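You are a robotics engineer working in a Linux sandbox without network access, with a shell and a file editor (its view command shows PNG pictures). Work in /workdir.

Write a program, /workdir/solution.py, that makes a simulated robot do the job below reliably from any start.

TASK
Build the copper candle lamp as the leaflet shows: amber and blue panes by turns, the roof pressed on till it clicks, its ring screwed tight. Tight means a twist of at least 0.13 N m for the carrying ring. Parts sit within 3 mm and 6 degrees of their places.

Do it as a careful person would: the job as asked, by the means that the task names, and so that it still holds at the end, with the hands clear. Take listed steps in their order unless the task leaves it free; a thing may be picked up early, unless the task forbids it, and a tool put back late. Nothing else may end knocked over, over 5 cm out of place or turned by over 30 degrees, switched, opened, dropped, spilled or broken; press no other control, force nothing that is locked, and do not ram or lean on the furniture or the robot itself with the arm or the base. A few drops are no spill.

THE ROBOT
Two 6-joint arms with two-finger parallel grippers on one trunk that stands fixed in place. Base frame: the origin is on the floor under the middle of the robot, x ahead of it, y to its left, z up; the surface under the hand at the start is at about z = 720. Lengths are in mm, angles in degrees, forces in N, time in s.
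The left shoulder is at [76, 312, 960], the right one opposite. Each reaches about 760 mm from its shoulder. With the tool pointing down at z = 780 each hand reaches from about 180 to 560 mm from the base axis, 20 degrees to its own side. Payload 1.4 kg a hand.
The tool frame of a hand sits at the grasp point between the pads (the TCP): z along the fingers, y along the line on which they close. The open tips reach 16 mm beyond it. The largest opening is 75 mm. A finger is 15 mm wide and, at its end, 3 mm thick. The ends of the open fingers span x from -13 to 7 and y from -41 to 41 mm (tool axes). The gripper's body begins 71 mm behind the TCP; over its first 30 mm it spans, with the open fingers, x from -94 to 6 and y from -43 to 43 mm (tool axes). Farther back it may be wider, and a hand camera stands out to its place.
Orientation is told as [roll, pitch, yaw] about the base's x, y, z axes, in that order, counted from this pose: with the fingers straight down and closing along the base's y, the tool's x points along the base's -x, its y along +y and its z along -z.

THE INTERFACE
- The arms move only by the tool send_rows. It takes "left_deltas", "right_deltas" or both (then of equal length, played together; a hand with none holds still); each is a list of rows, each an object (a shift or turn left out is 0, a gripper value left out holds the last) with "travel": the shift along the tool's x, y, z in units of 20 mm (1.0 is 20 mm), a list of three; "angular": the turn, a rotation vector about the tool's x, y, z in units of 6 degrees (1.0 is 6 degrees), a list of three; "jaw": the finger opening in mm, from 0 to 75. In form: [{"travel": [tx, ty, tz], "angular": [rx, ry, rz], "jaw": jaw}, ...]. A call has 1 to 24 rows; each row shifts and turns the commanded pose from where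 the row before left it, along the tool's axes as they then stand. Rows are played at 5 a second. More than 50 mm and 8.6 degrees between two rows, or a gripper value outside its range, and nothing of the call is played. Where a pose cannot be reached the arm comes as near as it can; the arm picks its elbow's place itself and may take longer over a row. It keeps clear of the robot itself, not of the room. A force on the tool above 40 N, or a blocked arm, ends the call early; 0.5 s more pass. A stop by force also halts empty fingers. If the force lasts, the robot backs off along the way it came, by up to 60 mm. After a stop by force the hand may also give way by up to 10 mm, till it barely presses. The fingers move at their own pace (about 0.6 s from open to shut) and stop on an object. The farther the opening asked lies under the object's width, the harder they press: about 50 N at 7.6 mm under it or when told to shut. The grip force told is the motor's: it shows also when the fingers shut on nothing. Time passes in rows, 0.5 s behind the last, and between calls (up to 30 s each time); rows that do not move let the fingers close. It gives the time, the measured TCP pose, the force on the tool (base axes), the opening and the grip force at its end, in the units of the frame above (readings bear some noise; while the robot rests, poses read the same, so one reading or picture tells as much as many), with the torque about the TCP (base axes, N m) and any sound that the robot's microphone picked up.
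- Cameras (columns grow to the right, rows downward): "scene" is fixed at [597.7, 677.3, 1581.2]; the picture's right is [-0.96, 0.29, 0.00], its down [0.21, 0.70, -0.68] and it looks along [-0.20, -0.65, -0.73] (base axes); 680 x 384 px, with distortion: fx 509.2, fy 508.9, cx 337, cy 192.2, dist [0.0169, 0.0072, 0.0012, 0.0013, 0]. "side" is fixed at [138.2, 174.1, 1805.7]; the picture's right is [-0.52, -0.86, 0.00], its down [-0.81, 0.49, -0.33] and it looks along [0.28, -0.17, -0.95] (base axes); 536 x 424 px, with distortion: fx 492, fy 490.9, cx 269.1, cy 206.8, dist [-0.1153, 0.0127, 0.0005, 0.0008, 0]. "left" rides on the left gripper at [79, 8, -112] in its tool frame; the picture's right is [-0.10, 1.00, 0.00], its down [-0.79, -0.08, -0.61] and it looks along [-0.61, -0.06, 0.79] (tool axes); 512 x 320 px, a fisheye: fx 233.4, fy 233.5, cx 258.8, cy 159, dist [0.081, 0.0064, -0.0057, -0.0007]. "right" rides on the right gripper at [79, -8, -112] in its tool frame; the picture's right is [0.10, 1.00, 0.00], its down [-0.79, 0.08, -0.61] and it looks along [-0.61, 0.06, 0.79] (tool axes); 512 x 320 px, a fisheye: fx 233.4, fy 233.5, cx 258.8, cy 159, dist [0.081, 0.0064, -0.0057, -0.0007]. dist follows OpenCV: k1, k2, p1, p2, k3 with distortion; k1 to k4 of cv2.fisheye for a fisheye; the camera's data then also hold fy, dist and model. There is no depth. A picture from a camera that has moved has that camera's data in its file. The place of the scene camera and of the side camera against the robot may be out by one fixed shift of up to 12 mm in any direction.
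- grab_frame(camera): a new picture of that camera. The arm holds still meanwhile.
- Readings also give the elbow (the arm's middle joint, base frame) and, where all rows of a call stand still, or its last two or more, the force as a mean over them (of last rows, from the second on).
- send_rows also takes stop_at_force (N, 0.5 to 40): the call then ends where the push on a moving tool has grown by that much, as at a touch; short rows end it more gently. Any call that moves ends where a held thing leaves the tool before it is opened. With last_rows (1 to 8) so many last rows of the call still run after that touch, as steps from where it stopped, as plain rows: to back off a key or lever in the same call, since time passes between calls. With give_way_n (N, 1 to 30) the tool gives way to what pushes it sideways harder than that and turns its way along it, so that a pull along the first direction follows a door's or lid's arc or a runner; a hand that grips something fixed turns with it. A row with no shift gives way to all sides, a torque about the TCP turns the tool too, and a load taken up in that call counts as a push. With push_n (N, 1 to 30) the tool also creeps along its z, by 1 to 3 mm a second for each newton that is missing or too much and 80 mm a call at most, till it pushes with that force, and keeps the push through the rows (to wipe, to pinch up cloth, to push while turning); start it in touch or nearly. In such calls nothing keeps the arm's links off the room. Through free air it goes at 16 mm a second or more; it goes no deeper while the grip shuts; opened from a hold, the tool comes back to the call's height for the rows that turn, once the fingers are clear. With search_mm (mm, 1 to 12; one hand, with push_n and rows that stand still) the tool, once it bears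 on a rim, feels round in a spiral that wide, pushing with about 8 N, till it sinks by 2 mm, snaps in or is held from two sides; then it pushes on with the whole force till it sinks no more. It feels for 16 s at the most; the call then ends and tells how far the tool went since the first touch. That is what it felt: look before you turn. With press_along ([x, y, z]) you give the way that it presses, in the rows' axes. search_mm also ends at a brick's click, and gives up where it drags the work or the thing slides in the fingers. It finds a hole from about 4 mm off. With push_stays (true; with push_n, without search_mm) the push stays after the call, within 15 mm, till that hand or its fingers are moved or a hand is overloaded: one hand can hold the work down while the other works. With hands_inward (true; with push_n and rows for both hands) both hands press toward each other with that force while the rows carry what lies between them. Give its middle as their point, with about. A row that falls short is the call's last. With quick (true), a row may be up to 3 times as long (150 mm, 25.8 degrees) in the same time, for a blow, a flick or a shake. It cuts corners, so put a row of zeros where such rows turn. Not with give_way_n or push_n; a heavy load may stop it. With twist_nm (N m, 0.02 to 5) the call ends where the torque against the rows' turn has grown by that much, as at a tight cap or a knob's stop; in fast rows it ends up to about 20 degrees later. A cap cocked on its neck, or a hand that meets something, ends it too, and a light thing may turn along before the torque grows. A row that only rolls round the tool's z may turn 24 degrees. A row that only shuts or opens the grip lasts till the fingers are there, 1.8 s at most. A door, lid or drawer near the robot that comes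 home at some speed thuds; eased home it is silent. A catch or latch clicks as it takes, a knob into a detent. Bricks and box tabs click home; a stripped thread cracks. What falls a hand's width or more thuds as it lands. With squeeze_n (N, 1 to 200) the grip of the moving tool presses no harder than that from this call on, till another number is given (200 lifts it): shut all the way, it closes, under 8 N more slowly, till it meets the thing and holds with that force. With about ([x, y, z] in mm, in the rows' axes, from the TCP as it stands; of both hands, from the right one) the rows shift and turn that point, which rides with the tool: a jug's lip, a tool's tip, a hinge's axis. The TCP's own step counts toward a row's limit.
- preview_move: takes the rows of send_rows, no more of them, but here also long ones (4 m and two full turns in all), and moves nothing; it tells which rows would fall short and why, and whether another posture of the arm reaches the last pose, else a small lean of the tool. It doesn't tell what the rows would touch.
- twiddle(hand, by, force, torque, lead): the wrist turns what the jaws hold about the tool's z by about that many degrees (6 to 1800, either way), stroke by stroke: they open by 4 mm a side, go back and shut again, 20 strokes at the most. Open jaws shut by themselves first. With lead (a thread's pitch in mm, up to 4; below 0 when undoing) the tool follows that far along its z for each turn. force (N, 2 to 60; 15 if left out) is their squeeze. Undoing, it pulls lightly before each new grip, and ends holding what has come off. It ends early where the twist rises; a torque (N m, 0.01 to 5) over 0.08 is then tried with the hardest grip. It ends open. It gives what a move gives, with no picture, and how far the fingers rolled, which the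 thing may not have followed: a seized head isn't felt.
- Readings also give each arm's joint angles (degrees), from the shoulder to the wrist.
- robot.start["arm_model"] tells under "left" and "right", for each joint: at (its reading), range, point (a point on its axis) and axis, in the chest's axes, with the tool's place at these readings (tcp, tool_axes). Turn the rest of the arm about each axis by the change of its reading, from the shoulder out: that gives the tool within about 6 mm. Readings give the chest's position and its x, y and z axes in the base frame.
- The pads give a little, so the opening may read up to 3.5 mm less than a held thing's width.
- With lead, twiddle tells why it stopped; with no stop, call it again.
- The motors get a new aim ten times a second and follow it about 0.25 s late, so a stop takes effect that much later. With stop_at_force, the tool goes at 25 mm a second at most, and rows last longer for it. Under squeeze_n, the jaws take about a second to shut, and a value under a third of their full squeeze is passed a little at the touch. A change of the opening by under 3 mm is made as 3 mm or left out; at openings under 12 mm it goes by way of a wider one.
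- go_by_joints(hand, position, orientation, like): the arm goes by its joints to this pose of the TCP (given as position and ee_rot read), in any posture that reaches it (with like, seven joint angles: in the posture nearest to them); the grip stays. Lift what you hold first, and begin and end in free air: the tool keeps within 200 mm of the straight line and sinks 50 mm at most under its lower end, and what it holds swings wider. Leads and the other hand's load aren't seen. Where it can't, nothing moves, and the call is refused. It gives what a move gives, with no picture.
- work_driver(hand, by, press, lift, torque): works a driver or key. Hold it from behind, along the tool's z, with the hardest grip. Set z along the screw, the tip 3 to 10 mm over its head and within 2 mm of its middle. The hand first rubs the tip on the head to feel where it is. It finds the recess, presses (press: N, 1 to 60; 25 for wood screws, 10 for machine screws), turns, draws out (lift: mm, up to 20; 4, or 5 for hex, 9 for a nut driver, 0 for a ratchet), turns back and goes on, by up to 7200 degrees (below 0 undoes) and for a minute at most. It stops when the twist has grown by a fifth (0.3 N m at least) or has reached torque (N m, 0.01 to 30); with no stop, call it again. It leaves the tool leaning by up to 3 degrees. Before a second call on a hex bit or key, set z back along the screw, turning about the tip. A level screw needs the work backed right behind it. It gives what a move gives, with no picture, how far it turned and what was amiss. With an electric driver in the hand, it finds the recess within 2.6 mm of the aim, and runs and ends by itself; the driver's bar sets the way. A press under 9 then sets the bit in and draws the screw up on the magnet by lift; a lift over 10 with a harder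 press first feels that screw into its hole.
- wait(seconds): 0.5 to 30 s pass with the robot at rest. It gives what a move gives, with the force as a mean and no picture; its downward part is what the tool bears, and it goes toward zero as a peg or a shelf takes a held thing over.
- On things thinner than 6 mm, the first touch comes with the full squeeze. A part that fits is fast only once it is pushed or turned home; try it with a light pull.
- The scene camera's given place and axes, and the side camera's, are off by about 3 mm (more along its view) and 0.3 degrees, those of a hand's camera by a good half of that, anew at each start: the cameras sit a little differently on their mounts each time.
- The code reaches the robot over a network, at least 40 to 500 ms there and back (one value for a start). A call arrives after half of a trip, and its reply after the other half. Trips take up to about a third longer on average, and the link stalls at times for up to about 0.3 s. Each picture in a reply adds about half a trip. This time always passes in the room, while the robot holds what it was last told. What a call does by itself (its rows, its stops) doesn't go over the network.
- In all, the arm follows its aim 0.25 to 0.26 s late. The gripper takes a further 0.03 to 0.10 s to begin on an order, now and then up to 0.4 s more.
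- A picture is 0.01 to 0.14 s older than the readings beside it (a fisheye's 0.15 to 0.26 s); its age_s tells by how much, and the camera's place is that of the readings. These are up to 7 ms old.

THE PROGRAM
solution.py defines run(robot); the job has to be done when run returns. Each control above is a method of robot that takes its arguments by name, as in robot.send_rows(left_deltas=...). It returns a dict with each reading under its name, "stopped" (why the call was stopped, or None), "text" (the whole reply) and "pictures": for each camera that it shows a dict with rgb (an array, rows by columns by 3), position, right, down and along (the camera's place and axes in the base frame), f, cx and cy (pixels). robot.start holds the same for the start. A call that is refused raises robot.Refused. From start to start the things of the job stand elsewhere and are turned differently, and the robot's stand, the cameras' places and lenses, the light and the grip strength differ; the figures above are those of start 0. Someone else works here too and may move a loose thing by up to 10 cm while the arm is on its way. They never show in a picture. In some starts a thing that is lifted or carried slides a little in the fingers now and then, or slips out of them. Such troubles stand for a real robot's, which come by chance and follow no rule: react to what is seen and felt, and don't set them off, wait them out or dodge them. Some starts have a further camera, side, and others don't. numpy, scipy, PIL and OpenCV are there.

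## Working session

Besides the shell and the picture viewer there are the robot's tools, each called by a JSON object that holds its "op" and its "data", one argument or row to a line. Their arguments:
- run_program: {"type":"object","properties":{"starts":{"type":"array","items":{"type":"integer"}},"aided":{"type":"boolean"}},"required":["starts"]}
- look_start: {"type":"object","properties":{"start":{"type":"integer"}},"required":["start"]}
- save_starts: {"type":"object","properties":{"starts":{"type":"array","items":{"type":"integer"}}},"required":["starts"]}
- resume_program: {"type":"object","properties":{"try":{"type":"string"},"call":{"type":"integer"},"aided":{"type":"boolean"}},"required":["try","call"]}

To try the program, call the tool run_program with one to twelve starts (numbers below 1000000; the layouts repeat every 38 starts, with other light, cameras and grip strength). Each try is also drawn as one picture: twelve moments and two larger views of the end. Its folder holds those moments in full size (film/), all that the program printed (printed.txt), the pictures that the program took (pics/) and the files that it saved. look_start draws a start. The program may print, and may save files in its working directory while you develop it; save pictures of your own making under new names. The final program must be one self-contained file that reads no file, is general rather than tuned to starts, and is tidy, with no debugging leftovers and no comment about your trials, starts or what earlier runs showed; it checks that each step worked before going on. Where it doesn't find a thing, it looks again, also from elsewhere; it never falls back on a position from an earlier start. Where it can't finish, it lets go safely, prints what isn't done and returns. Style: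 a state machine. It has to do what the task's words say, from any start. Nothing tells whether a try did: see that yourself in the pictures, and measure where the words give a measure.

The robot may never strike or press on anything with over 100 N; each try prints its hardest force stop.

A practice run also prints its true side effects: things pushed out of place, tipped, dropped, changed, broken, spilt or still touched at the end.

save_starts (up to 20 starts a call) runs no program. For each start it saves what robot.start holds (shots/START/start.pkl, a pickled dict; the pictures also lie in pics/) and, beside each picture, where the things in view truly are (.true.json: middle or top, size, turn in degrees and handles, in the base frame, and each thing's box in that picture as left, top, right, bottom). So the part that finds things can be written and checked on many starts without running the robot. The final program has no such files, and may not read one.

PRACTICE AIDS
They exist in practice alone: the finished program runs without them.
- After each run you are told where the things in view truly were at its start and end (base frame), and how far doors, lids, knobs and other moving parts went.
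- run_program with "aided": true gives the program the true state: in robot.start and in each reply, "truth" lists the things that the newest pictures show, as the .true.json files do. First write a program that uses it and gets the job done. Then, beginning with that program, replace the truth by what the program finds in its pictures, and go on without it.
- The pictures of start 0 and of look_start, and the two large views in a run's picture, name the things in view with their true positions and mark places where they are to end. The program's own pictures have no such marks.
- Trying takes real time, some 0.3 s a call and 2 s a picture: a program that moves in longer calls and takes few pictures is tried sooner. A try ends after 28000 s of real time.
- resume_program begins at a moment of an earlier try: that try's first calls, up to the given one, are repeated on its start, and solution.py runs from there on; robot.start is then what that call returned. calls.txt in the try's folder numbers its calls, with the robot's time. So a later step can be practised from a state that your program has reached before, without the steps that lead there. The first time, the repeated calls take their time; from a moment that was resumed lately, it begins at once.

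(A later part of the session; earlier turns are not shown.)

View /workdir/tmp/m.png

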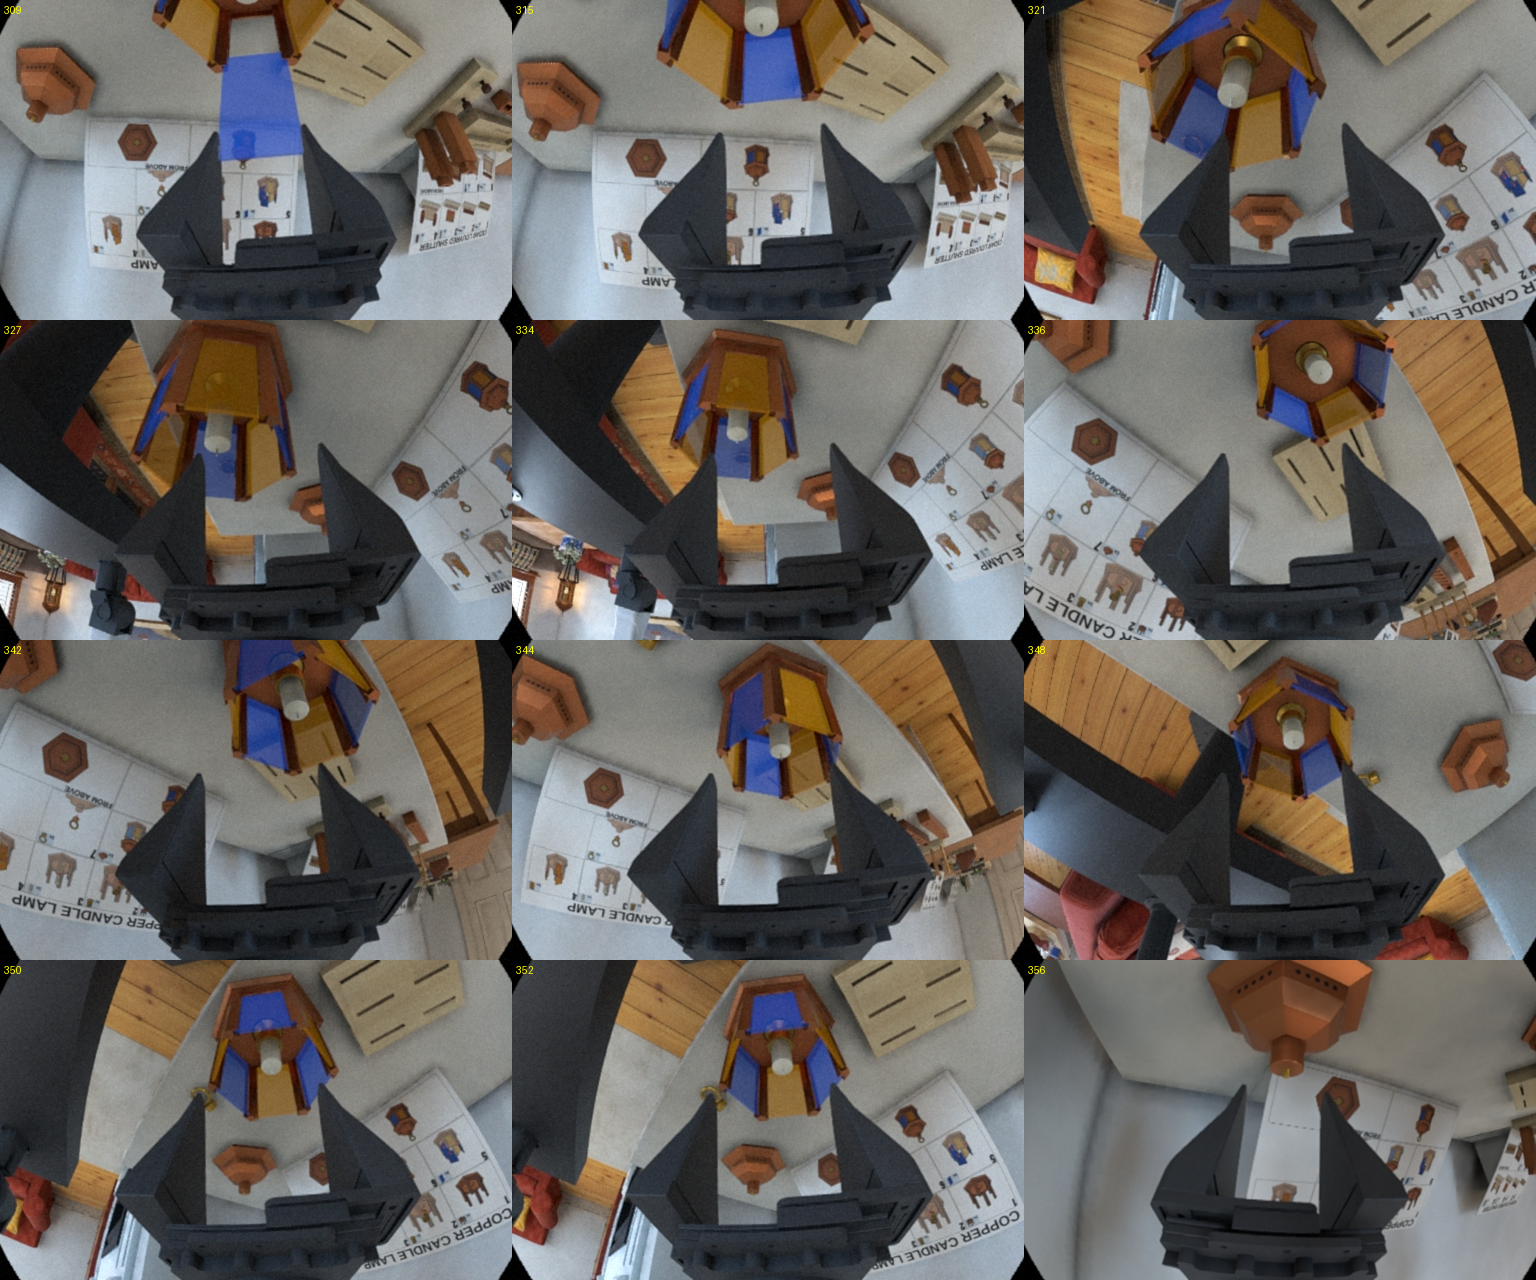

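```bash
cd /workdir && grep -n "^class \|^def " final.py | head -90; grep -n "^class View" -A75 final.py; grep -n "^class Sighting" -A120 final.py
```

```text
21:class Trouble(Exception):
25:class Lost(Trouble):
33:class Awkward(Trouble):
39:def pose(rotation=None, at=(0, 0, 0)):
47:def shift(x=0.0, y=0.0, z=0.0):
51:def turn(x=0.0, y=0.0, z=0.0):
55:def inverse(matrix):
59:def apply(matrix, points):
63:def turn_vector(matrix):
67:def turn_about(point, vector):
71:def gap(a, b):
77:def between(a, b, share):
82:def bearing(vector):
86:def tilt(matrix):
90:def wrap(angle, period=360.0):
94:def unit(vector):
98:def ramp(value, zero, one):
102:def tool_pose(at, yaw, lean):
117:def arm_chain(side, joints):
134:def forward(side, joints):
138:def solve_joints(side, tool):
159:def joint_margin(joints):
163:def sag(joints):
169:def read_pose(reply, side):
174:def picture_pose(picture):
179:class Calibration:
248:def hue_saturation_value(image):
252:def copper(image):
258:def brass(image):
263:def wax(image):
270:def wax_or_white(image):
275:def warmth(image):
279:def amber(image):
287:def blue(image):
291:def yellowish(image):
295:def bluish(image):
299:def gripper_black(image):
309:def disc(radius, z, corners=24):
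314:def lathed(*profile):
318:def hexagonal(*profile):
322:def lattice(xs, ys, zs):
326:def cylinder(radius, low, high, x=0.0, y=0.0):
330:def block(xs, ys, zs):
334:def solid_distances(local, solids):
342:class Shape:
368:def frame_shape():
380:def roof_shape():
390:def holder_shape():
398:def candle_shape():
405:def ring_shape():
420:def pane_shape(colour):
442:def racked_shape(colour, slots=(STANDING,)):
462:def sample(image, pixels, border=cv2.BORDER_REPLICATE):
467:def local_grey(rgb):
483:class View:
527:def silhouette(pieces, step=2.5, focal=466.0):
561:def nearest_edges(view, shape, pixels, normals, reach):
581:class Sighting:
622:def colour_field(views, colour, front=0):
639:def propose(field, shape, rests, low, high, step, count, allowed=None):
668:def propose_askew(field, shape, low, high):
708:def hand_spheres(tool, opening, load=None):
715:def spheres_apart(one, other):
721:def solids_gauge(groups):
729:def settled(shape, where):
738:class Thing:
766:class Room:
799:class Arm:
1090:class Scout:
1414:class Handling:
1429:def grips_at(point, yaws, leans):
1434:def grips_across(height, beside, asides, leans):
1440:def grips_over_face(heights, leans):
1446:def seats_at(height, step):
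1477:def best_of(plans):
1481:def handling_of(thing):
1485:def drop_height(shape, hand):
1490:def comfort(arm, tools, free_space):
1503:class Planner:
1735:def untwisted(shape, where, like):
1742:class Worker:
2090:class Job:
2235:def run(robot):
483:class View:
484-    """A hand camera's picture, scaled so that the grey table is 1 in each colour."""
485-
486-    def __init__(self, side, picture, calibration, play=0.0):
487-        self.side, self.calibration = side, calibration
488-        self.focal = np.array([picture["f"], picture["fy"]])
489-        self.middle = np.array([picture["cx"], picture["cy"]])
490-        self.distortion = picture["dist"]
491-        self.joints = solve_joints(side, picture_pose(picture) @ inverse(calibration.given_mount[side]))
492-        self.joints[0] -= play
493-        self.image = picture["rgb"].astype(np.float32) / local_grey(picture["rgb"])
494-        self.unhidden = 1 - cv2.dilate(cv2.medianBlur(gripper_black(self.image), 5), np.ones((3, 3)))
495-
496-    @property
497-    def tool(self):
498-        return self.calibration.tool(self.side, self.joints)
499-
500-    @property
501-    def camera(self):
502-        return self.tool @ self.calibration.mount(self.side)
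503-
504-    def pixels(self, local):
505-        """Where points given in the camera's own frame show in the picture."""
506-        radius = np.hypot(local[..., 0], local[..., 1]) + 1e-9
507-        angle = np.minimum(np.arctan2(radius, local[..., 2]), 1.4)
508-        bent = angle * (1 + angle ** 2 * np.polyval(self.distortion[::-1], angle ** 2))
509-        return local[..., :2] * (bent / radius)[..., None] * self.focal + self.middle
510-
511-    def without(self, things):
512-        """The same view, with the places where these things show counted as hidden."""
513-        mask, to_camera = np.zeros(self.unhidden.shape, np.uint8), inverse(self.camera)
514-        for thing in things:
515-            for piece in thing.shape.pieces:
516-                hull = cv2.convexHull(self.pixels(apply(to_camera @ thing.pose, piece)).astype(np.float32))
517-                cv2.fillConvexPoly(mask, np.round(hull).astype(np.int32), 1)
518-        view = copy.copy(self)
519-        view.unhidden = self.unhidden * (1 - cv2.dilate(mask, np.ones((5, 5))))
520-        return view
521-
522-    def shown(self, pixels):
523-        """How far pixels lie in the picture and clear of the gripper."""
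524-        return sample(self.unhidden, pixels.reshape(-1, 1, 2), cv2.BORDER_CONSTANT)[:, 0]
525-
526-
527-def silhouette(pieces, step=2.5, focal=466.0):
528-    """Points on the outline of convex pieces (camera frame), and the outline's direction there."""
529-    axis = unit(np.vstack(pieces).mean(0))
530-    right = unit(np.cross([0, 1, 0], axis))
531-    facing = np.array([right, np.cross(axis, right), axis]).T
532-
533-    def flatten(points):
534-        local = points @ facing
535-        return np.clip(focal * local[:, :2] / np.maximum(local[:, 2:], 5), -1200, 1200)
536-
537-    flats = [flatten(piece) for piece in pieces]
538-    corner = np.vstack(flats).min(0) - 8
539-    mask = np.zeros((np.vstack(flats).max(0) + 9 - corner).astype(int)[::-1], np.uint8)
540-    starts, ends = [], []
541-    for piece, flat in zip(pieces, flats):
542-        order = cv2.convexHull(flat.astype(np.float32), returnPoints=False)[:, 0]
543-        cv2.fillConvexPoly(mask, np.round((flat[order] - corner) * 16).astype(np.int32), 1, shift=4)
544-        starts.append(piece[order])
545-        ends.append(piece[np.roll(order, -1)])
546-    starts, ends = np.vstack(starts), np.vstack(ends)
547-    sides = flatten(ends) - flatten(starts)
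548-    run = np.r_[0, np.cumsum(np.linalg.norm(sides, axis=1))]
549-    marks = np.arange(step, run[-1], 2 * step)
550-    side = np.searchsorted(run, marks) - 1
551-    share = ((marks - run[side]) / np.diff(run)[side])[:, None]
552-    points = starts[side] + share * (ends - starts)[side]
553-    outward = unit(sides[side])[:, ::-1] * [1, -1]
554-    outer = np.ones(len(points), bool)
555-    for away in (2, 5):
556-        column, row = np.round(flatten(points) + away * outward - corner).astype(int).T
557-        outer &= mask[row, column] == 0
558-    return points[outer], unit(ends - starts)[side][outer]
581:class Sighting:
582-    """A shape's pose, fitted to its outline in one view, starting from a guess.
583-
584-    spread tells how sure the guess is: turns about and shifts along the given axes, or else upright ones through its middle.
585-    support counts the outline's points that lie on an edge, match is their share of the visible ones,
586-    and shown is the share of the outline that is visible.
587-    """
588-
589-    def __init__(self, view, shape, guess, spread, reaches=(6, 4, 3, 2, 2), axes=None):
590-        self.view, self.shape, self.pose = view, shape, guess
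591-        self.match = self.shown = self.support = 0.0
592-        axes = shift(*apply(guess, shape.centre)) if axes is None else axes
593-        both = np.kron(np.eye(2), axes[:3, :3])
594-        prior = both @ np.diag(np.array(spread, float) ** -2) @ both.T
595-        self.covariance = np.linalg.inv(prior)
596-        camera, centre, change = view.camera, axes[:3, 3], np.zeros(6)
597-        for reach in reaches:
598-            local = inverse(camera) @ self.pose
599-            points, ways = silhouette([apply(local, piece) for piece in shape.pieces])
600-            if len(points) < 8:
601-                return
602-            pixels = view.pixels(points)
603-            flow = np.stack([view.pixels(points + step) - pixels for step in np.eye(3) * 0.01], axis=2) * 100
604-            normals = unit(np.einsum("nij,nj->ni", flow, ways))[:, ::-1] * [1, -1]
605-            offsets, distinct = nearest_edges(view, shape, pixels, normals, reach)
606-            shown = view.shown(pixels + 3 * normals) * view.shown(pixels - normals)
607-            push = np.einsum("ni,nij->nj", normals, flow) @ camera[:3, :3].T
608-            slope = np.c_[np.cross(apply(camera, points) - centre - change[3:], push) * np.pi / 180, push]
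609-            step = np.zeros(6)
610-            for scale in np.maximum(0.5, reach / np.array([2, 4, 6, 8])):
611-                weight = distinct * shown / (1 + ((offsets - slope @ step) / scale) ** 2) ** 2 / max(scale, 0.7) ** 2
612-                information = slope.T @ (slope * weight[:, None]) + prior
613-                step = np.linalg.solve(information, slope.T @ (weight * offsets) - prior @ change)
614-            change += step
615-            self.pose = shift(*change[3:]) @ turn_about(centre, change[:3]) @ guess
616-        self.covariance = np.linalg.inv(information)
617-        on_edge = distinct * shown * (np.abs(offsets - slope @ step) < 1)
618-        self.shown, self.support = shown.mean(), on_edge.sum()
619-        self.match = self.support / (shown.sum() + 5)
620-
621-
622-def colour_field(views, colour, front=0):
623-    """A function that tells, for rows of points, in what share of the views each has a colour.
624-
625-    What shows against the floor before the table's front does not count.
626-    """
627-    maps = [(view, view.camera, np.dstack([colour(view.image) * view.unhidden, view.unhidden])) for view in views]
628-
629-    def field(points):
630-        sums = 0
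631-        for view, camera, image in maps:
632-            eye, rays = camera[:3, 3], points - camera[:3, 3]
633-            behind = eye[0] + rays[..., :1] * (TABLE - eye[2]) / np.minimum(rays[..., 2:], -1)
634-            sums = sums + sample(image, view.pixels(rays @ camera[:3, :3]), cv2.BORDER_CONSTANT) * (behind > front)
635-        return (sums[..., 0] + 0.05) / (sums[..., 1] + 0.2)
636-    return field
637-
638-
639-def propose(field, shape, rests, low, high, step, count, allowed=None):
640-    """The resting poses between two corners of the table that best fill a shape with its colour."""
641-    pad, layer_height, layers = int(130 / step), 6.0, {}
642-    xs, ys = (np.arange(a - pad * step, b + pad * step, step) for a, b in zip(low, high))
643-    floor = np.stack(np.meshgrid(xs, ys, [TABLE], indexing="ij"), axis=-1)[:, :, 0]
644-
645-    def filled(points):
646-        total = 0
647-        for i, j, k in np.round(points / [step, step, layer_height]).astype(int):
648-            if k not in layers:
649-                layers[k] = field(floor + UP * k * layer_height)
650-            total = total + layers[k][pad + i:len(xs) - pad + i, pad + j:len(ys) - pad + j]
651-        return total / len(points)
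652-
653-    poses = [shift(*-apply(turn(z=yaw) @ rest, shape.centre)[:2]) @ turn(z=yaw) @ rest
654-             for rest, period in rests for yaw in range(0, period, 10)]
655-    scores = np.array([filled(apply(each, shape.core)) - filled(apply(each, shape.halo)) for each in poses])
656-    spots = floor[pad:-pad, pad:-pad]
657-    best, which = scores.max(0), scores.argmax(0)
658-    if allowed:
659-        best[~allowed(spots.reshape(-1, 3)).reshape(best.shape)] = 0
660-    found = []
661-    while len(found) < count and best.max() > 0.08:
662-        cell = np.unravel_index(best.argmax(), best.shape)
663-        found.append((best[cell], shift(*spots[cell]) @ poses[which[cell]]))
664-        best[np.linalg.norm(spots - spots[cell], axis=2) < 20] = 0
665-    return found
666-
667-
668-def propose_askew(field, shape, low, high):
669-    """Like propose, but the best of all poses over the table: random ones are bettered in ever smaller steps."""
670-    random = np.random.default_rng(0)
671-    points = np.vstack([shape.core, shape.halo]) - shape.centre
672-
673-    def filled(turns, centres):
674-        placed = points @ turns.transpose(0, 2, 1) + centres[:, None]
675-        inside, beside = np.split(field(placed), [len(shape.core)], axis=1)
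676-        return inside.mean(1) - beside.mean(1) - ramp(placed[:, :len(shape.core), 2].min(1), TABLE, TABLE - 20)
677-
678-    centres = random.uniform([*low, TABLE], [*high, TABLE + 130], (20000, 3))
679-    centres = centres[np.argsort(-field(centres[:, None])[:, 0])[:600]]
680-    turns, tries = Rotation.random(len(centres), random).as_matrix(), 16
681-    for step, keep in zip(np.geomspace(14, 0.5, 40), np.geomspace(600, 12, 40).astype(int)):
682-        noise = random.normal(0, step, (len(centres), tries, 6)) * np.linspace(0, 1, tries)[:, None]
683-        changes = Rotation.from_rotvec(2.5 * noise[..., :3].reshape(-1, 3), degrees=True).as_matrix()
684-        turns, centres = changes @ turns.repeat(tries, 0), (centres[:, None] + noise[..., 3:]).reshape(-1, 3)
685-        scores = filled(turns, centres)
686-        best = np.arange(0, len(scores), tries) + scores.reshape(-1, tries).argmax(1)
687-        best = best[np.argsort(-scores[best])[:keep]]
688-        turns, centres, scores = turns[best], centres[best], scores[best]
689-    return scores[0], pose(turns[0], centres[0]) @ shift(*-shape.centre)
690-
691-
692-# ---------------------------------------------------------------- keeping clear
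693-
694-FINGER_EDGE = [(16, -8), (8, -15), (0, -22), (-10, -30), (-20, -40), (-30, -52), (-40, -70), (-50, -94)]
695-FINGER = np.array([(x, y, z) for z, back in FINGER_EDGE for y in (0, 3 + 0.28 * (16 - z))
696-                   for x in np.linspace(back, 6, int((6 - back) / 11) + 2)])
697-HAND_BODY = np.vstack([np.c_[lattice(np.linspace(-78, -10, 4), np.linspace(-30, 30, 4), (-80,)), np.full(16, 18)],
698-                       [(-44, 0, -115, 32), (-44, 0, -145, 32), (10, 0, -110, 22), (45, 0, -115, 22),
699-                        (80, -10, -120, 24), (80, 10, -120, 24)]])
700-PAD, TIP = np.array([-3.0, 0.0, 7.0]), np.array([-1.0, 0.0, 16.0])
701-OPEN = 75.0
```

```bash
cd /workdir && sed -n 1075,1255p final.py; grep -n "    def look(" -A14 final.py
```

```text
SURVEY_POSES = ((250, 200, -15, 0), (330, 140, 15, 15), (340, 170, -40, 15), (280, 30, -70, 5), (370, 40, -10, 20))
TABLE_CORNERS = np.array([(190.0, -490.0), (730.0, 420.0)])
JUST_GRIPPED = (0.5, 0.5, 0.5, 1.5, 2, 1.5)
FROM_OTHER_HAND = (1.5, 1.5, 1.5, 4, 4, 4)
UNMOVED = (0.05,) * 6
SIDEWAYS = (0.05, 0.05, 0.05, 0.05, 1.5, 0.05)
LEVEL = (0.05, 0.05, 0.05, 2, 2, 0.05)
SLIPPED = (0.6, 3, 0.6, 0.8, 0.3, 1)
IN_RACK = (1, 1.5, 3, 4, 4, 1.2)
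ASKEW = (1.5, 1.5, 1.5, 3, 3, 3)
ON_STUD = (0.3, 0.3, 6, 1, 1, 2)
SURE = 0.3


class Scout:
    """Finds the things on the table and keeps the room's record of them up to date."""

    def __init__(self, job):
        self.job, self.calibration, self.room, self.things = job, job.calibration, job.room, job.room.things
        self.detours = itertools.cycle(((0, 0, 0), (35, 30, 15), (-15, -35, -20)))

    def others(self, name):
        return [thing for other, thing in self.things.items() if other != name]

    def survey_views(self):
        """Views of the whole table, from other places each time."""
        views, detour = [], (*next(self.detours), 0)
        for arm in self.job.arms.values():
            arm.other.park()
            sign, free_space = np.sign(SHOULDER[arm.side][1]), arm.gauge(load=arm.held)
            for x, y, yaw, lean in np.add(SURVEY_POSES, detour):
                tool = tool_pose((x, y * sign, 1000), yaw * sign, lean)
                if arm.margin(tool) > 0 and free_space(arm.joints_for(tool)).min() > 10:
                    arm.travel(tool, exactly=False)
                    views.append(arm.look())
        return views

    @staticmethod
    def close_view(target, earlier, arms, distance=220):
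        """A view of a point, as unlike the earlier ones as can be, rather with a bent elbow; None if no arm gets one."""
        def novelty(choice):
            arm, tool = choice
            unlike = min([gap(tool, view.tool)[1] for view in earlier if view.side == arm.side],
                         default=90 - gap(tool, arm.pose)[1] / 2)
            return unlike - gap(tool, arm.pose)[0] / 50 - 40 * ramp(arm.joints_for(tool)[2], 42, 27)

        for asides, far in itertools.product(((0,), (-0.5, 0.5)), (distance, distance + 60, distance + 130)):
            choices = [(arm, tool) for arm in arms for tool in arm.viewpoints(target, far, asides=asides)]
            if choices:
                choices.sort(key=novelty, reverse=True)
                arm = choices[0][0]
                arm.other.park()
                arm.travel(*[tool for each, tool in choices if each is arm][:4], exactly=False)
                return arm.look()
        return None

    @staticmethod
    def whole_frame(view, near, span):
        """The frame's pose from one view alone, if nearly all of it shows."""
        guesses = propose(colour_field([view], copper), FRAME, FRAME.rests, near[:2] - span, near[:2] + span, 6, 3)
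        sightings = [Sighting(view, FRAME, guess, FREE, (10, 7, 5, 3, 2, 2)) for _, guess in guesses]
        sightings = [each for each in sightings if each.match > 0.6 and each.shown > 0.55 and tilt(each.pose) < 12]
        return max(sightings, key=lambda each: each.match * each.shown, default=None)

    def learn_from(self, view):
        sighting = self.whole_frame(view, self.calibration.frame()[:3, 3], 130)
        if sighting and gap(sighting.pose, self.calibration.frame())[0] > 25 and view.side in self.calibration.known:
            self.calibration.loosen_frame(50, sighting.pose)
        return bool(sighting) and self.calibration.learn(view, sighting)

    def calibrate(self, views):
        """Calibrates both arms on the frame; returns the further views taken for that."""
        first = [self.whole_frame(view, np.array([450.0, 0.0]), 250) for view in views]
        best = max(filter(None, first), key=lambda each: each.match * each.shown, default=None)
        if not best:
            raise Trouble("the frame is nowhere to be seen")
        self.calibration.loosen_frame(50, best.pose)
        for view in sorted(views, key=lambda view: view is not best.view):
            self.learn_from(view)
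        close = []
        for arm in reversed(self.job.arms.values()):
            arm.other.park()
            for _ in range(5):
                view = self.close_view(apply(self.calibration.frame(), FRAME.centre), close, [arm], 270)
                if view:
                    close.append(view)
                    self.learn_from(view)
        if len(self.calibration.known) < 2:
            raise Trouble("an arm could not be calibrated")
        self.room.add("frame", Thing(FRAME, self.calibration.frame()))
        return close

    def guesses(self, name, shape, field, corners, others):
        """Scores, poses and spreads that are worth trying for a thing; the candle stands until it has been handled."""
        rests = shape.rests[:1] if shape is CANDLE and name not in self.things else shape.rests
        distances = solids_gauge([(thing.pose, thing.shape.solids) for thing in others])
        clear = -100 if name == "rack" else min(np.ptp(shape.hull, axis=0)[:2]) / 2 - 4
        found = [(*each, ON_TABLE) for rest in rests
                 for each in propose(field, shape, [rest], *corners, 4, 4, lambda spots: distances(spots + 5 * UP) > clear)]
        if name in RACK_SLOTS:
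            found += [(score, self.things["rack"].pose @ shift(z=raised) @ slot, spread) for slot in self.free_slots(name)
                      for score, raised, spread in ((1.0, 0, IN_RACK), (0.9, RACK_TOP - RACK_FLOOR, ASKEW))]
            found += [(*propose_askew(field, shape, *corners), ASKEW)]
        return found

    @staticmethod
    def sightings(views, shape, guess, spread, count):
        """Fits of a shape in the nearest views that show it, the best first."""
        fits = (Sighting(view, shape, guess, spread) for view in sorted(views, key=lambda view: gap(view.camera, guess)[0]))
        return sorted(itertools.islice((fit for fit in fits if fit.shown > 0.4), count), key=lambda fit: -fit.match * fit.shown)

    def candidates(self, views, name, shape, corners):
        """Scores and sightings of a thing's likely poses, the best first; the candle's faint outline needs a close guess."""
        others = [thing for thing in self.others(name) if thing.parent is not self.things.get(name, False)]
        hiding = [thing for thing in others if name != "rack" and not (name in RACK_SLOTS and thing.shape is RACK)]
        views, found = [view.without(hiding) for view in views], []
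        field = colour_field(views, shape.colour, self.room.front if name in RACK_SLOTS else 0)
        for score, guess, spread in self.guesses(name, shape, field, corners, others):
            if shape is CANDLE:
                guess = next((each.pose for each in self.sightings(views, shape, guess, spread, 7)), guess)
            if sightings := self.sightings(views, racked_shape(shape.colour) if spread is IN_RACK else shape, guess, spread, 4):
                found.append((score * np.mean([each.match for each in sightings]), sightings[0]))
        return sorted(found, key=lambda each: -each[0])

    def find(self, name, views, corners):
        """Finds a thing in the views, adding close ones while in doubt; returns its pose or None."""
        shape = self.things[name].shape if name in self.things else SHAPES[name]
        if name == "rack":
            shape = racked_shape(blue, [slot for pane, slot in RACK_SLOTS.items()
                                        if "blue" in pane and (pane not in self.things or self.in_rack(pane))])
        close, visited = [], []
        while True:
            found = self.candidates(views + close, name, shape, corners)
            score, best = found[0] if found else (0, None)
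            rival = max((other for other, each in found if np.linalg.norm(apply(each.pose - best.pose, shape.centre)) > 8
                         or abs(each.pose[:3, 2] @ best.pose[:3, 2]) < 0.9), default=0)
            if len(visited) == 4 or (score > SURE and best.match > 0.5 and rival < 0.8 * score):
                needed = 0.4 if name not in self.things and rival < 0.7 * score else 0.5
                return best.pose if best and best.match > needed else None
            spots = [apply(each.pose, shape.centre) for other, each in found if other >= 0.6 * score]
            visited.append(min(spots, key=lambda spot: sum(np.linalg.norm(spot - earlier) < 40 for earlier in visited),
                               default=np.r_[corners.mean(0), TABLE]))
            close += filter(None, [self.close_view(visited[-1], close, self.job.arms.values())])

    def in_rack(self, name):
        return self.things[name].parent is self.things["rack"]

    def free_slots(self, name):
        """The rack's slots in which no other pane stands."""
        taken = [thing.place for thing in self.others(name) if thing.parent is self.things["rack"]]
        return [slot for slot in RACK_SLOTS.values() if all(gap(slot, place)[0] > 20 for place in taken)]

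    def table_front(self, views):
        """Where the grey table top begins."""
        xs = np.arange(150.0, 480.0, 3.0)
        floor = lattice(xs, np.arange(-220, 300, 8), (TABLE,)).reshape(len(xs), -1, 3)
        greys = seen = 0
        for view in views:
            view = view.without(self.things.values())
            pixels = view.pixels(apply(inverse(view.camera), floor))
            shown = sample(view.unhidden, pixels, cv2.BORDER_CONSTANT)
            greys = greys + (shown * (hue_saturation_value(sample(view.image, pixels))[1] < 0.2)).sum(1)
            seen = seen + shown.sum(1)
        rise = np.convolve(greys / (seen + 1), np.r_[np.ones(5), -np.ones(5)], "valid")
        nearest = min(thing.centre[0] for thing in self.things.values())
        return min(xs[5 + rise.argmax()], nearest) if rise.max() > 1.2 else nearest

    def survey(self):
        views = self.survey_views()
        views += self.calibrate(views)
        for name in ("roof", "rack", "holder", "ring", "candle"):
            where = self.find(name, views, TABLE_CORNERS)
            if where is None:
                raise Trouble(f"the {name} is nowhere to be seen")
            self.room.add(name, Thing(SHAPES[name], where))
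            if name == "rack":
                self.things.update({pane: Thing(SHAPES[pane], slot, self.things[name]) for pane, slot in RACK_SLOTS.items()})
        self.room.front, self.room.top = self.table_front(views), TABLE

    def search(self, name):
1056:    def look(self):
1057-        picture = self.job.robot.grab_frame(camera=self.side)["pictures"][self.side]
1058-        return View(self.side, picture, self.job.calibration, self.play)
1059-
1060-    @property
1061-    def eye(self):
1062-        """The camera's place in the tool's frame."""
1063-        return self.job.calibration.mount(self.side)[:3, 3]
1064-
1065-    def viewpoints(self, target, distance, leans=(0, 10, 20, 30, 40), asides=(0,)):
1066-        """Free poses from which the camera sees a point past the fingertips, in the picture's middle or aside."""
1067-        free_space, line = self.gauge(load=self.held), bearing(target - SHOULDER[self.side])
1068-        tools = [tool_pose(target, line + yaw, lean) @ shift(*-self.eye - distance * unit(np.array([-0.35, aside, 0.937])))
1069-                 for yaw, lean, aside in itertools.product(range(-90, 91, 15), leans, asides)]
1070-        return [tool for tool in tools
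```

{"op": "save_starts", "data": {
  "starts": [175]
}}

```text
shots/175: start.pkl, pics/000_scene.true.json, pics/000_right.true.json, pics/000_left.true.json, pics/000_side.true.json
```

```bash
cd /workdir && sed -n 175,305p final.py; sed -n 415,482p final.py; sed -n 558,580p final.py; sed -n 736,800p final.py
```

```text
    u, _, vt = np.linalg.svd(np.array([picture["right"], picture["down"], picture["along"]]).T)
    return pose(u @ vt, picture["position"])


class Calibration:
    """Kalman filter over each arm's joint offsets and camera mount, and the frame's place."""

    ARM_SPREAD = [0.5, 0.7, 0.7, 2.8, 0.7, 2.6, 0.2, 0.2, 0.2, 1.2, 1.2, 1.5]
    ARM_NOISE = [0.2, 0.2, 0.2, 0.9, 0.9, 0.9]
    FIRST = {"left": 0, "right": 12}
    PLACE = slice(24, 27)

    def __init__(self, start):
        self.state, self.known = np.zeros(27), set()
        self.covariance = np.diag(np.square(self.ARM_SPREAD * 2 + [100.0] * 3))
        self.given_mount = {side: inverse(read_pose(start, side)) @ picture_pose(start["pictures"][side])
                            for side in SHOULDER}

    def errors(self, side, state=None):
        return (self.state if state is None else state)[self.FIRST[side]:][:12]

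    def tool(self, side, joints, state=None):
        return forward(side, joints + self.errors(side, state)[:6] + sag(joints))

    def joints_for(self, side, tool):
        joints = solve_joints(side, tool) - self.errors(side)[:6]
        return joints - sag(joints)

    def mount(self, side, state=None):
        errors = self.errors(side, state)
        return shift(*errors[9:]) @ self.given_mount[side] @ turn(*errors[6:9])

    def frame(self, state=None):
        x, y, yaw = (self.state if state is None else state)[self.PLACE]
        return shift(x, y, TABLE) @ turn(z=yaw)

    def loosen_frame(self, spread, new_pose=None):
        self.covariance[self.PLACE, self.PLACE] += np.eye(3) * spread ** 2
        if new_pose is not None:
            self.state[self.PLACE] = new_pose[0, 3], new_pose[1, 3], bearing(new_pose[:3, 0])

    def learn(self, view, sighting):
        """Takes in a free fit of the frame; tells whether it agreed with what is known."""
        seen = inverse(view.camera) @ sighting.pose
        seen = seen @ turn(z=60 * round((self.state[26] - bearing(sighting.pose[:3, 0])) / 60))
        middle = FRAME.centre

        def misfit(state):
            placed = self.tool(view.side, view.joints, state) @ self.mount(view.side, state) @ seen
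            frame = self.frame(state)
            return np.r_[turn_vector(placed @ inverse(frame)), apply(placed, middle) - apply(frame, middle)]

        lever = np.eye(6)
        lever[3:, :3] = np.cross(np.eye(3), apply(sighting.pose, middle) - view.tool[:3, 3]).T * np.pi / 180
        noise = sighting.covariance + lever @ np.diag(np.square(self.ARM_NOISE)) @ lever.T
        state = self.state
        for _ in range(2):
            residual = misfit(state)
            slope = np.array([misfit(state + step) - residual for step in np.eye(27) * 1e-3]).T * 1e3
            surprise = residual + slope @ (self.state - state)
            weight = np.linalg.inv(slope @ self.covariance @ slope.T + noise)
            gain = self.covariance @ slope.T @ weight
            state = self.state - gain @ surprise
        if surprise @ weight @ surprise > 40:
            return False
        self.state = state
        self.known.add(view.side)
        self.covariance -= gain @ slope @ self.covariance
        return True


# ---------------------------------------------------------------- colours

def hue_saturation_value(image):
    return cv2.split(cv2.cvtColor(np.ascontiguousarray(image, np.float32), cv2.COLOR_RGB2HSV))


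def copper(image):
    hue, saturation, value = hue_saturation_value(image)
    hue = wrap(hue)
    return ramp(hue, -8, 2) * ramp(hue, 29, 23) * ramp(saturation, 0.2, 0.4) * ramp(value, 0.05, 0.12)


def brass(image):
    hue, saturation, value = hue_saturation_value(image)
    return ramp(hue, 26, 34) * ramp(hue, 62, 54) * ramp(saturation, 0.3, 0.55) * ramp(value, 0.05, 0.12)


def wax(image):
    red, green, blue_ = np.moveaxis(image, -1, 0) + 0.02
    yellow = np.log((red + 2 * green) / (3 * blue_))
    likeness = ramp(yellow, 0.015, 0.1) + ramp(green, 1.06, 1.25) * ramp(yellow, -0.02, 0.03)
    return np.minimum(likeness, 1) * ramp(yellow, 0.36, 0.26) * ramp(green, 0.5, 0.65) * ramp(red / green, 1.3, 1.2)


def wax_or_white(image):
    _, saturation, value = hue_saturation_value(image)
    return 0.6 * wax(image) + 0.4 * ramp(saturation, 0.4, 0.25) * ramp(value, 0.4, 1.3)


def warmth(image):
    return np.log((image[..., 0] + 0.03) / (image[..., 2] + 0.03))


def amber(image):
    """A pane is deep yellow while it stands and pale orange when it lies."""
    warm = warmth(image)
    yellow = warmth(image[..., [1, 1, 2]]) / np.maximum(warm, 0.1)
    pale = ramp(warm, 0.22, 0.34) * ramp(yellow, 0.4, 0.48) * ramp(yellow, 0.7, 0.6) * ramp(image[..., 0], 0.65, 0.85)
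    return np.maximum(ramp(warm, 0.48, 0.72) * ramp(yellow, 0.49, 0.58), pale)


def blue(image):
    return ramp(warmth(image), -0.1, -0.45)


def yellowish(image):
    return ramp(image[..., 1] - image[..., 2], -0.6, 0.6) * 2


def bluish(image):
    return -yellowish(image)


def gripper_black(image):
    _, saturation, value = hue_saturation_value(image)
    return ramp(value, 0.62, 0.45) * np.maximum(ramp(saturation, 0.4, 0.3), ramp(value, 0.12, 0.05))


EDGE_COLOURS = {wax: wax_or_white, amber: yellowish, blue: bluish}

    core = [circle(EYE_RADIUS, 12), disc(6, 3, 4), disc(6, 9, 4)]
    halo = [circle(5, 6), circle(27, 12)[:7], lattice((-19, 19), (0,), (0, 6)), lattice((-6, 6), (0,), (-10,))]
    return Shape(brass, pieces, solids, [(lying, 360), (STANDING, 180)], core, halo)


def pane_shape(colour):
    half = PANE_WIDTH / 2
    sheet = lattice((-1.5, 1.5), (-half, half), (0, PANE_HEIGHT))
    lying = shift(z=1.5) @ turn(y=90)
    core = [lattice((0,), (-23, 0, 23), (4, 26, 49, 72, 94))]
    halo = [lattice((0,), (-31, 31), (4, 26, 49, 72, 94)), lattice((0,), (-23, 0, 23), (-5, 103))]
    shape = Shape(colour, [sheet], [block((-1.5, 1.5), (-half, half), (0, PANE_HEIGHT))], [(lying, 180)], core, halo)
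    shape.hull = lattice((0,), np.linspace(-half, half, 5), np.linspace(0, PANE_HEIGHT, 6))
    return shape


FRAME, ROOF, HOLDER, CANDLE, RING = frame_shape(), roof_shape(), holder_shape(), candle_shape(), ring_shape()
ROOFED_FRAME = Shape(copper, FRAME.pieces + [piece + ROOF_SEAT * UP for piece in ROOF.pieces],
                     np.vstack([FRAME.solids, ROOF.solids + np.eye(7)[2] * ROOF_SEAT]), FRAME.rests,
                     [FRAME.core, ROOF.core + ROOF_SEAT * UP], [disc(92, 0, 18), ROOF.halo + ROOF_SEAT * UP])
CUP_RIM = Shape(brass, [disc(15, HOLDER_HEIGHT, 36)], [])
PANE = {"amber": pane_shape(amber), "blue": pane_shape(blue)}
RACK = Shape(None, [lattice((-70, 70), (-85, 85), (0, RACK_TOP))], [block((-70, 70), (-85, 85), (0, RACK_TOP))])
RACK_SLOTS = {f"{colour} pane {row + 2}": shift(50 * row, 43 * side * (1 if row else -1), RACK_FLOOR)
              for colour, side in (("amber", -1), ("blue", 1)) for row in (-1, 0, 1)}


def racked_shape(colour, slots=(STANDING,)):
    """What shows of panes over the rack's top; the rack itself is recognised by the blue panes in it."""
    sheet = lattice((-1.5, 1.5), (-PANE_WIDTH / 2, PANE_WIDTH / 2), (RACK_TOP - RACK_FLOOR, PANE_HEIGHT))
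    core = lattice((0,), (-21, 0, 21), (24, 48, 72, 90))
    halo = np.vstack([lattice((0,), (-33, 33), (24, 48, 72, 90)), lattice((0,), (-21, 0, 21), (106,))])
    pieces, cores, halos = ([apply(slot, points) for slot in slots] for points in (sheet, core, halo))
    return Shape(colour, pieces, [], [(STANDING, 360)], cores, halos)


SHAPES = {"frame": FRAME, "roof": ROOF, "holder": HOLDER, "candle": CANDLE, "ring": RING, "rack": RACK,
          **{name: PANE[name.split()[0]] for name in RACK_SLOTS}}


# ---------------------------------------------------------------- seeing

EDGE_BIAS = 0.3
ON_TABLE = (0.4, 0.4, 15, 15, 15, 1.6)
FREE = (8, 8, 8, 30, 30, 30)


def sample(image, pixels, border=cv2.BORDER_REPLICATE):
    pixels = pixels.astype(np.float32)
    return cv2.remap(image, pixels[..., 0], pixels[..., 1], cv2.INTER_LINEAR, borderMode=border)


def local_grey(rgb):
    """The colour that the grey table has in each part of a picture."""
    small = cv2.resize(rgb, None, fx=0.25, fy=0.25, interpolation=cv2.INTER_AREA).astype(np.float32) + 1
    top = small.max(2)
    pale = (top > 80) & (top < 245) & (np.ptp(small, axis=2) < 0.35 * top)
    usual = np.median(small[pale], axis=0) if pale.sum() > 200 else np.full(3, 150, np.float32)
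    grey = usual
    for tolerance, blur in ((0.2, 14), (0.12, 8), (0.07, 6), (0.05, 5)):
        ratio = np.log(small / grey)
        weight = pale * np.exp(-(np.ptp(ratio, axis=2) / tolerance) ** 2 - (ratio.mean(2) / 0.25) ** 2)
        sums = cv2.GaussianBlur(np.dstack([small * weight[..., None], weight]), (0, 0), blur)
        grey = (sums[..., :3] + 0.02 * grey) / (sums[..., 3:] + 0.02)
    brightness = grey.mean(2, keepdims=True) / usual.mean()
    return cv2.resize(grey * np.clip(brightness, 0.85, 1.25) / brightness, rgb.shape[1::-1])


    return points[outer], unit(ends - starts)[side][outer]


def nearest_edges(view, shape, pixels, normals, reach):
    """Offsets along the normals to where the shape's colour ends, and how distinct those edges are."""
    offsets = np.arange(-reach - 2.5, reach + 2.6, 0.5)
    line = pixels[:, None] + offsets[:, None] * normals[:, None]
    along = (normals[:, ::-1] * [1, -1])[:, None]
    profile = (2 * sample(view.image, line) + sample(view.image, line + along) + sample(view.image, line - along)) / 4
    share = shape.edge_colour(profile)
    slope = np.linalg.norm(profile[:, 6:-4] - profile[:, 4:-6], axis=2)
    offsets = offsets[5:-5]
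    score = slope * np.clip(share[:, 1:-9] - share[:, 10:], shape.any_edge, 1) * (1 - gripper_black(profile[:, 10:]))
    score *= np.exp(-0.5 * (offsets / (0.9 * reach)) ** 2)
    rows, peak = np.arange(len(pixels))[:, None], score.argmax(1)
    for _ in range(3):
        peak = np.clip(peak, 1, len(offsets) - 2)
        before, at, after = slope[rows, peak[:, None] + [-1, 0, 1]].T
        summit = offsets[peak] + 0.5 * np.clip(0.5 * (before - after) / np.minimum(before - 2 * at + after, -1e-6), -1, 1)
        peak = peak + np.argmax([before, at, after], axis=0) - 1
    return summit + EDGE_BIAS, ramp(score.max(1), 0.01, 0.04)




class Thing:
    """A shape at a place, which counts from the thing that it sits in, if any."""

    def __init__(self, shape, place, parent=None):
        self.shape, self.place, self.parent = shape, place, parent

    @property
    def pose(self):
        return self.parent.pose @ self.place if self.parent else self.place

    @pose.setter
    def pose(self, where):
        self.place = inverse(self.parent.pose) @ where if self.parent else where

    @property
    def centre(self):
        return apply(self.pose, self.shape.centre)

    @property
    def askew(self):
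        """A pane that stands in no slot may have come to rest in any way."""
        return self.shape in PANE.values() and self.parent is None

    @property
    def lying(self):
        return tilt(self.pose) > 20


class Room:
    """What is known to stand on the table, and the bounds of the space that is known to be free."""

    def __init__(self):
        self.things, self.missing = {}, set()
        self.right, self.left, self.front, self.back = -305.0, 400.0, 360.0, 560.0
        self.top = TABLE + POST_TOP + 10

    def add(self, name, thing):
        """Records a thing as it was laid out, with the table free round it."""
        self.things[name] = thing
        self.widen(np.inf)

    def widen(self, step):
        """Moves the bounds out, by a step at most, toward leaving each thing its room; tells whether they moved."""
        before = self.right, self.left, self.back
        outline = np.vstack([apply(thing.pose, thing.shape.hull) for thing in self.things.values()])
        right = min(outline[:, 1].min() - 15, *(thing.centre[1] - 85 for thing in self.things.values()))
        self.right = np.clip(right, self.right - step, self.right)
        self.left = np.clip(outline[:, 1].max() + 80, self.left, self.left + step)
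        self.back = max(self.back, outline[:, 0].max())
        return not np.allclose(before, (self.right, self.left, self.back), atol=1)

    def gauge(self, ignore=()):
        """A function that gives each point's distances to the nearest bound and to the nearest thing."""
        sides = [block((170, 2000), (-2000, self.right), (0, 2000)), block((180, 2000), (self.left, 2000), (0, TABLE + 160))]
        table = [] if "table" in ignore else [block((170, 2000), (-2000, 2000), (0, self.top))]
        leaflet = shift(self.back, 0, TABLE) @ turn(y=33), [block((0, 500), (-2000, 2000), (-50, 340))]
        things = [(thing.pose, thing.shape.solids) for name, thing in self.things.items() if name not in ignore]
        gauges = solids_gauge([(np.eye(4), sides + table), leaflet]), solids_gauge([(np.eye(4), TRUNK), *things])
        return lambda points: np.array([distances(points) for distances in gauges])


class Arm:
    """One arm, commanded in calibrated poses.
```

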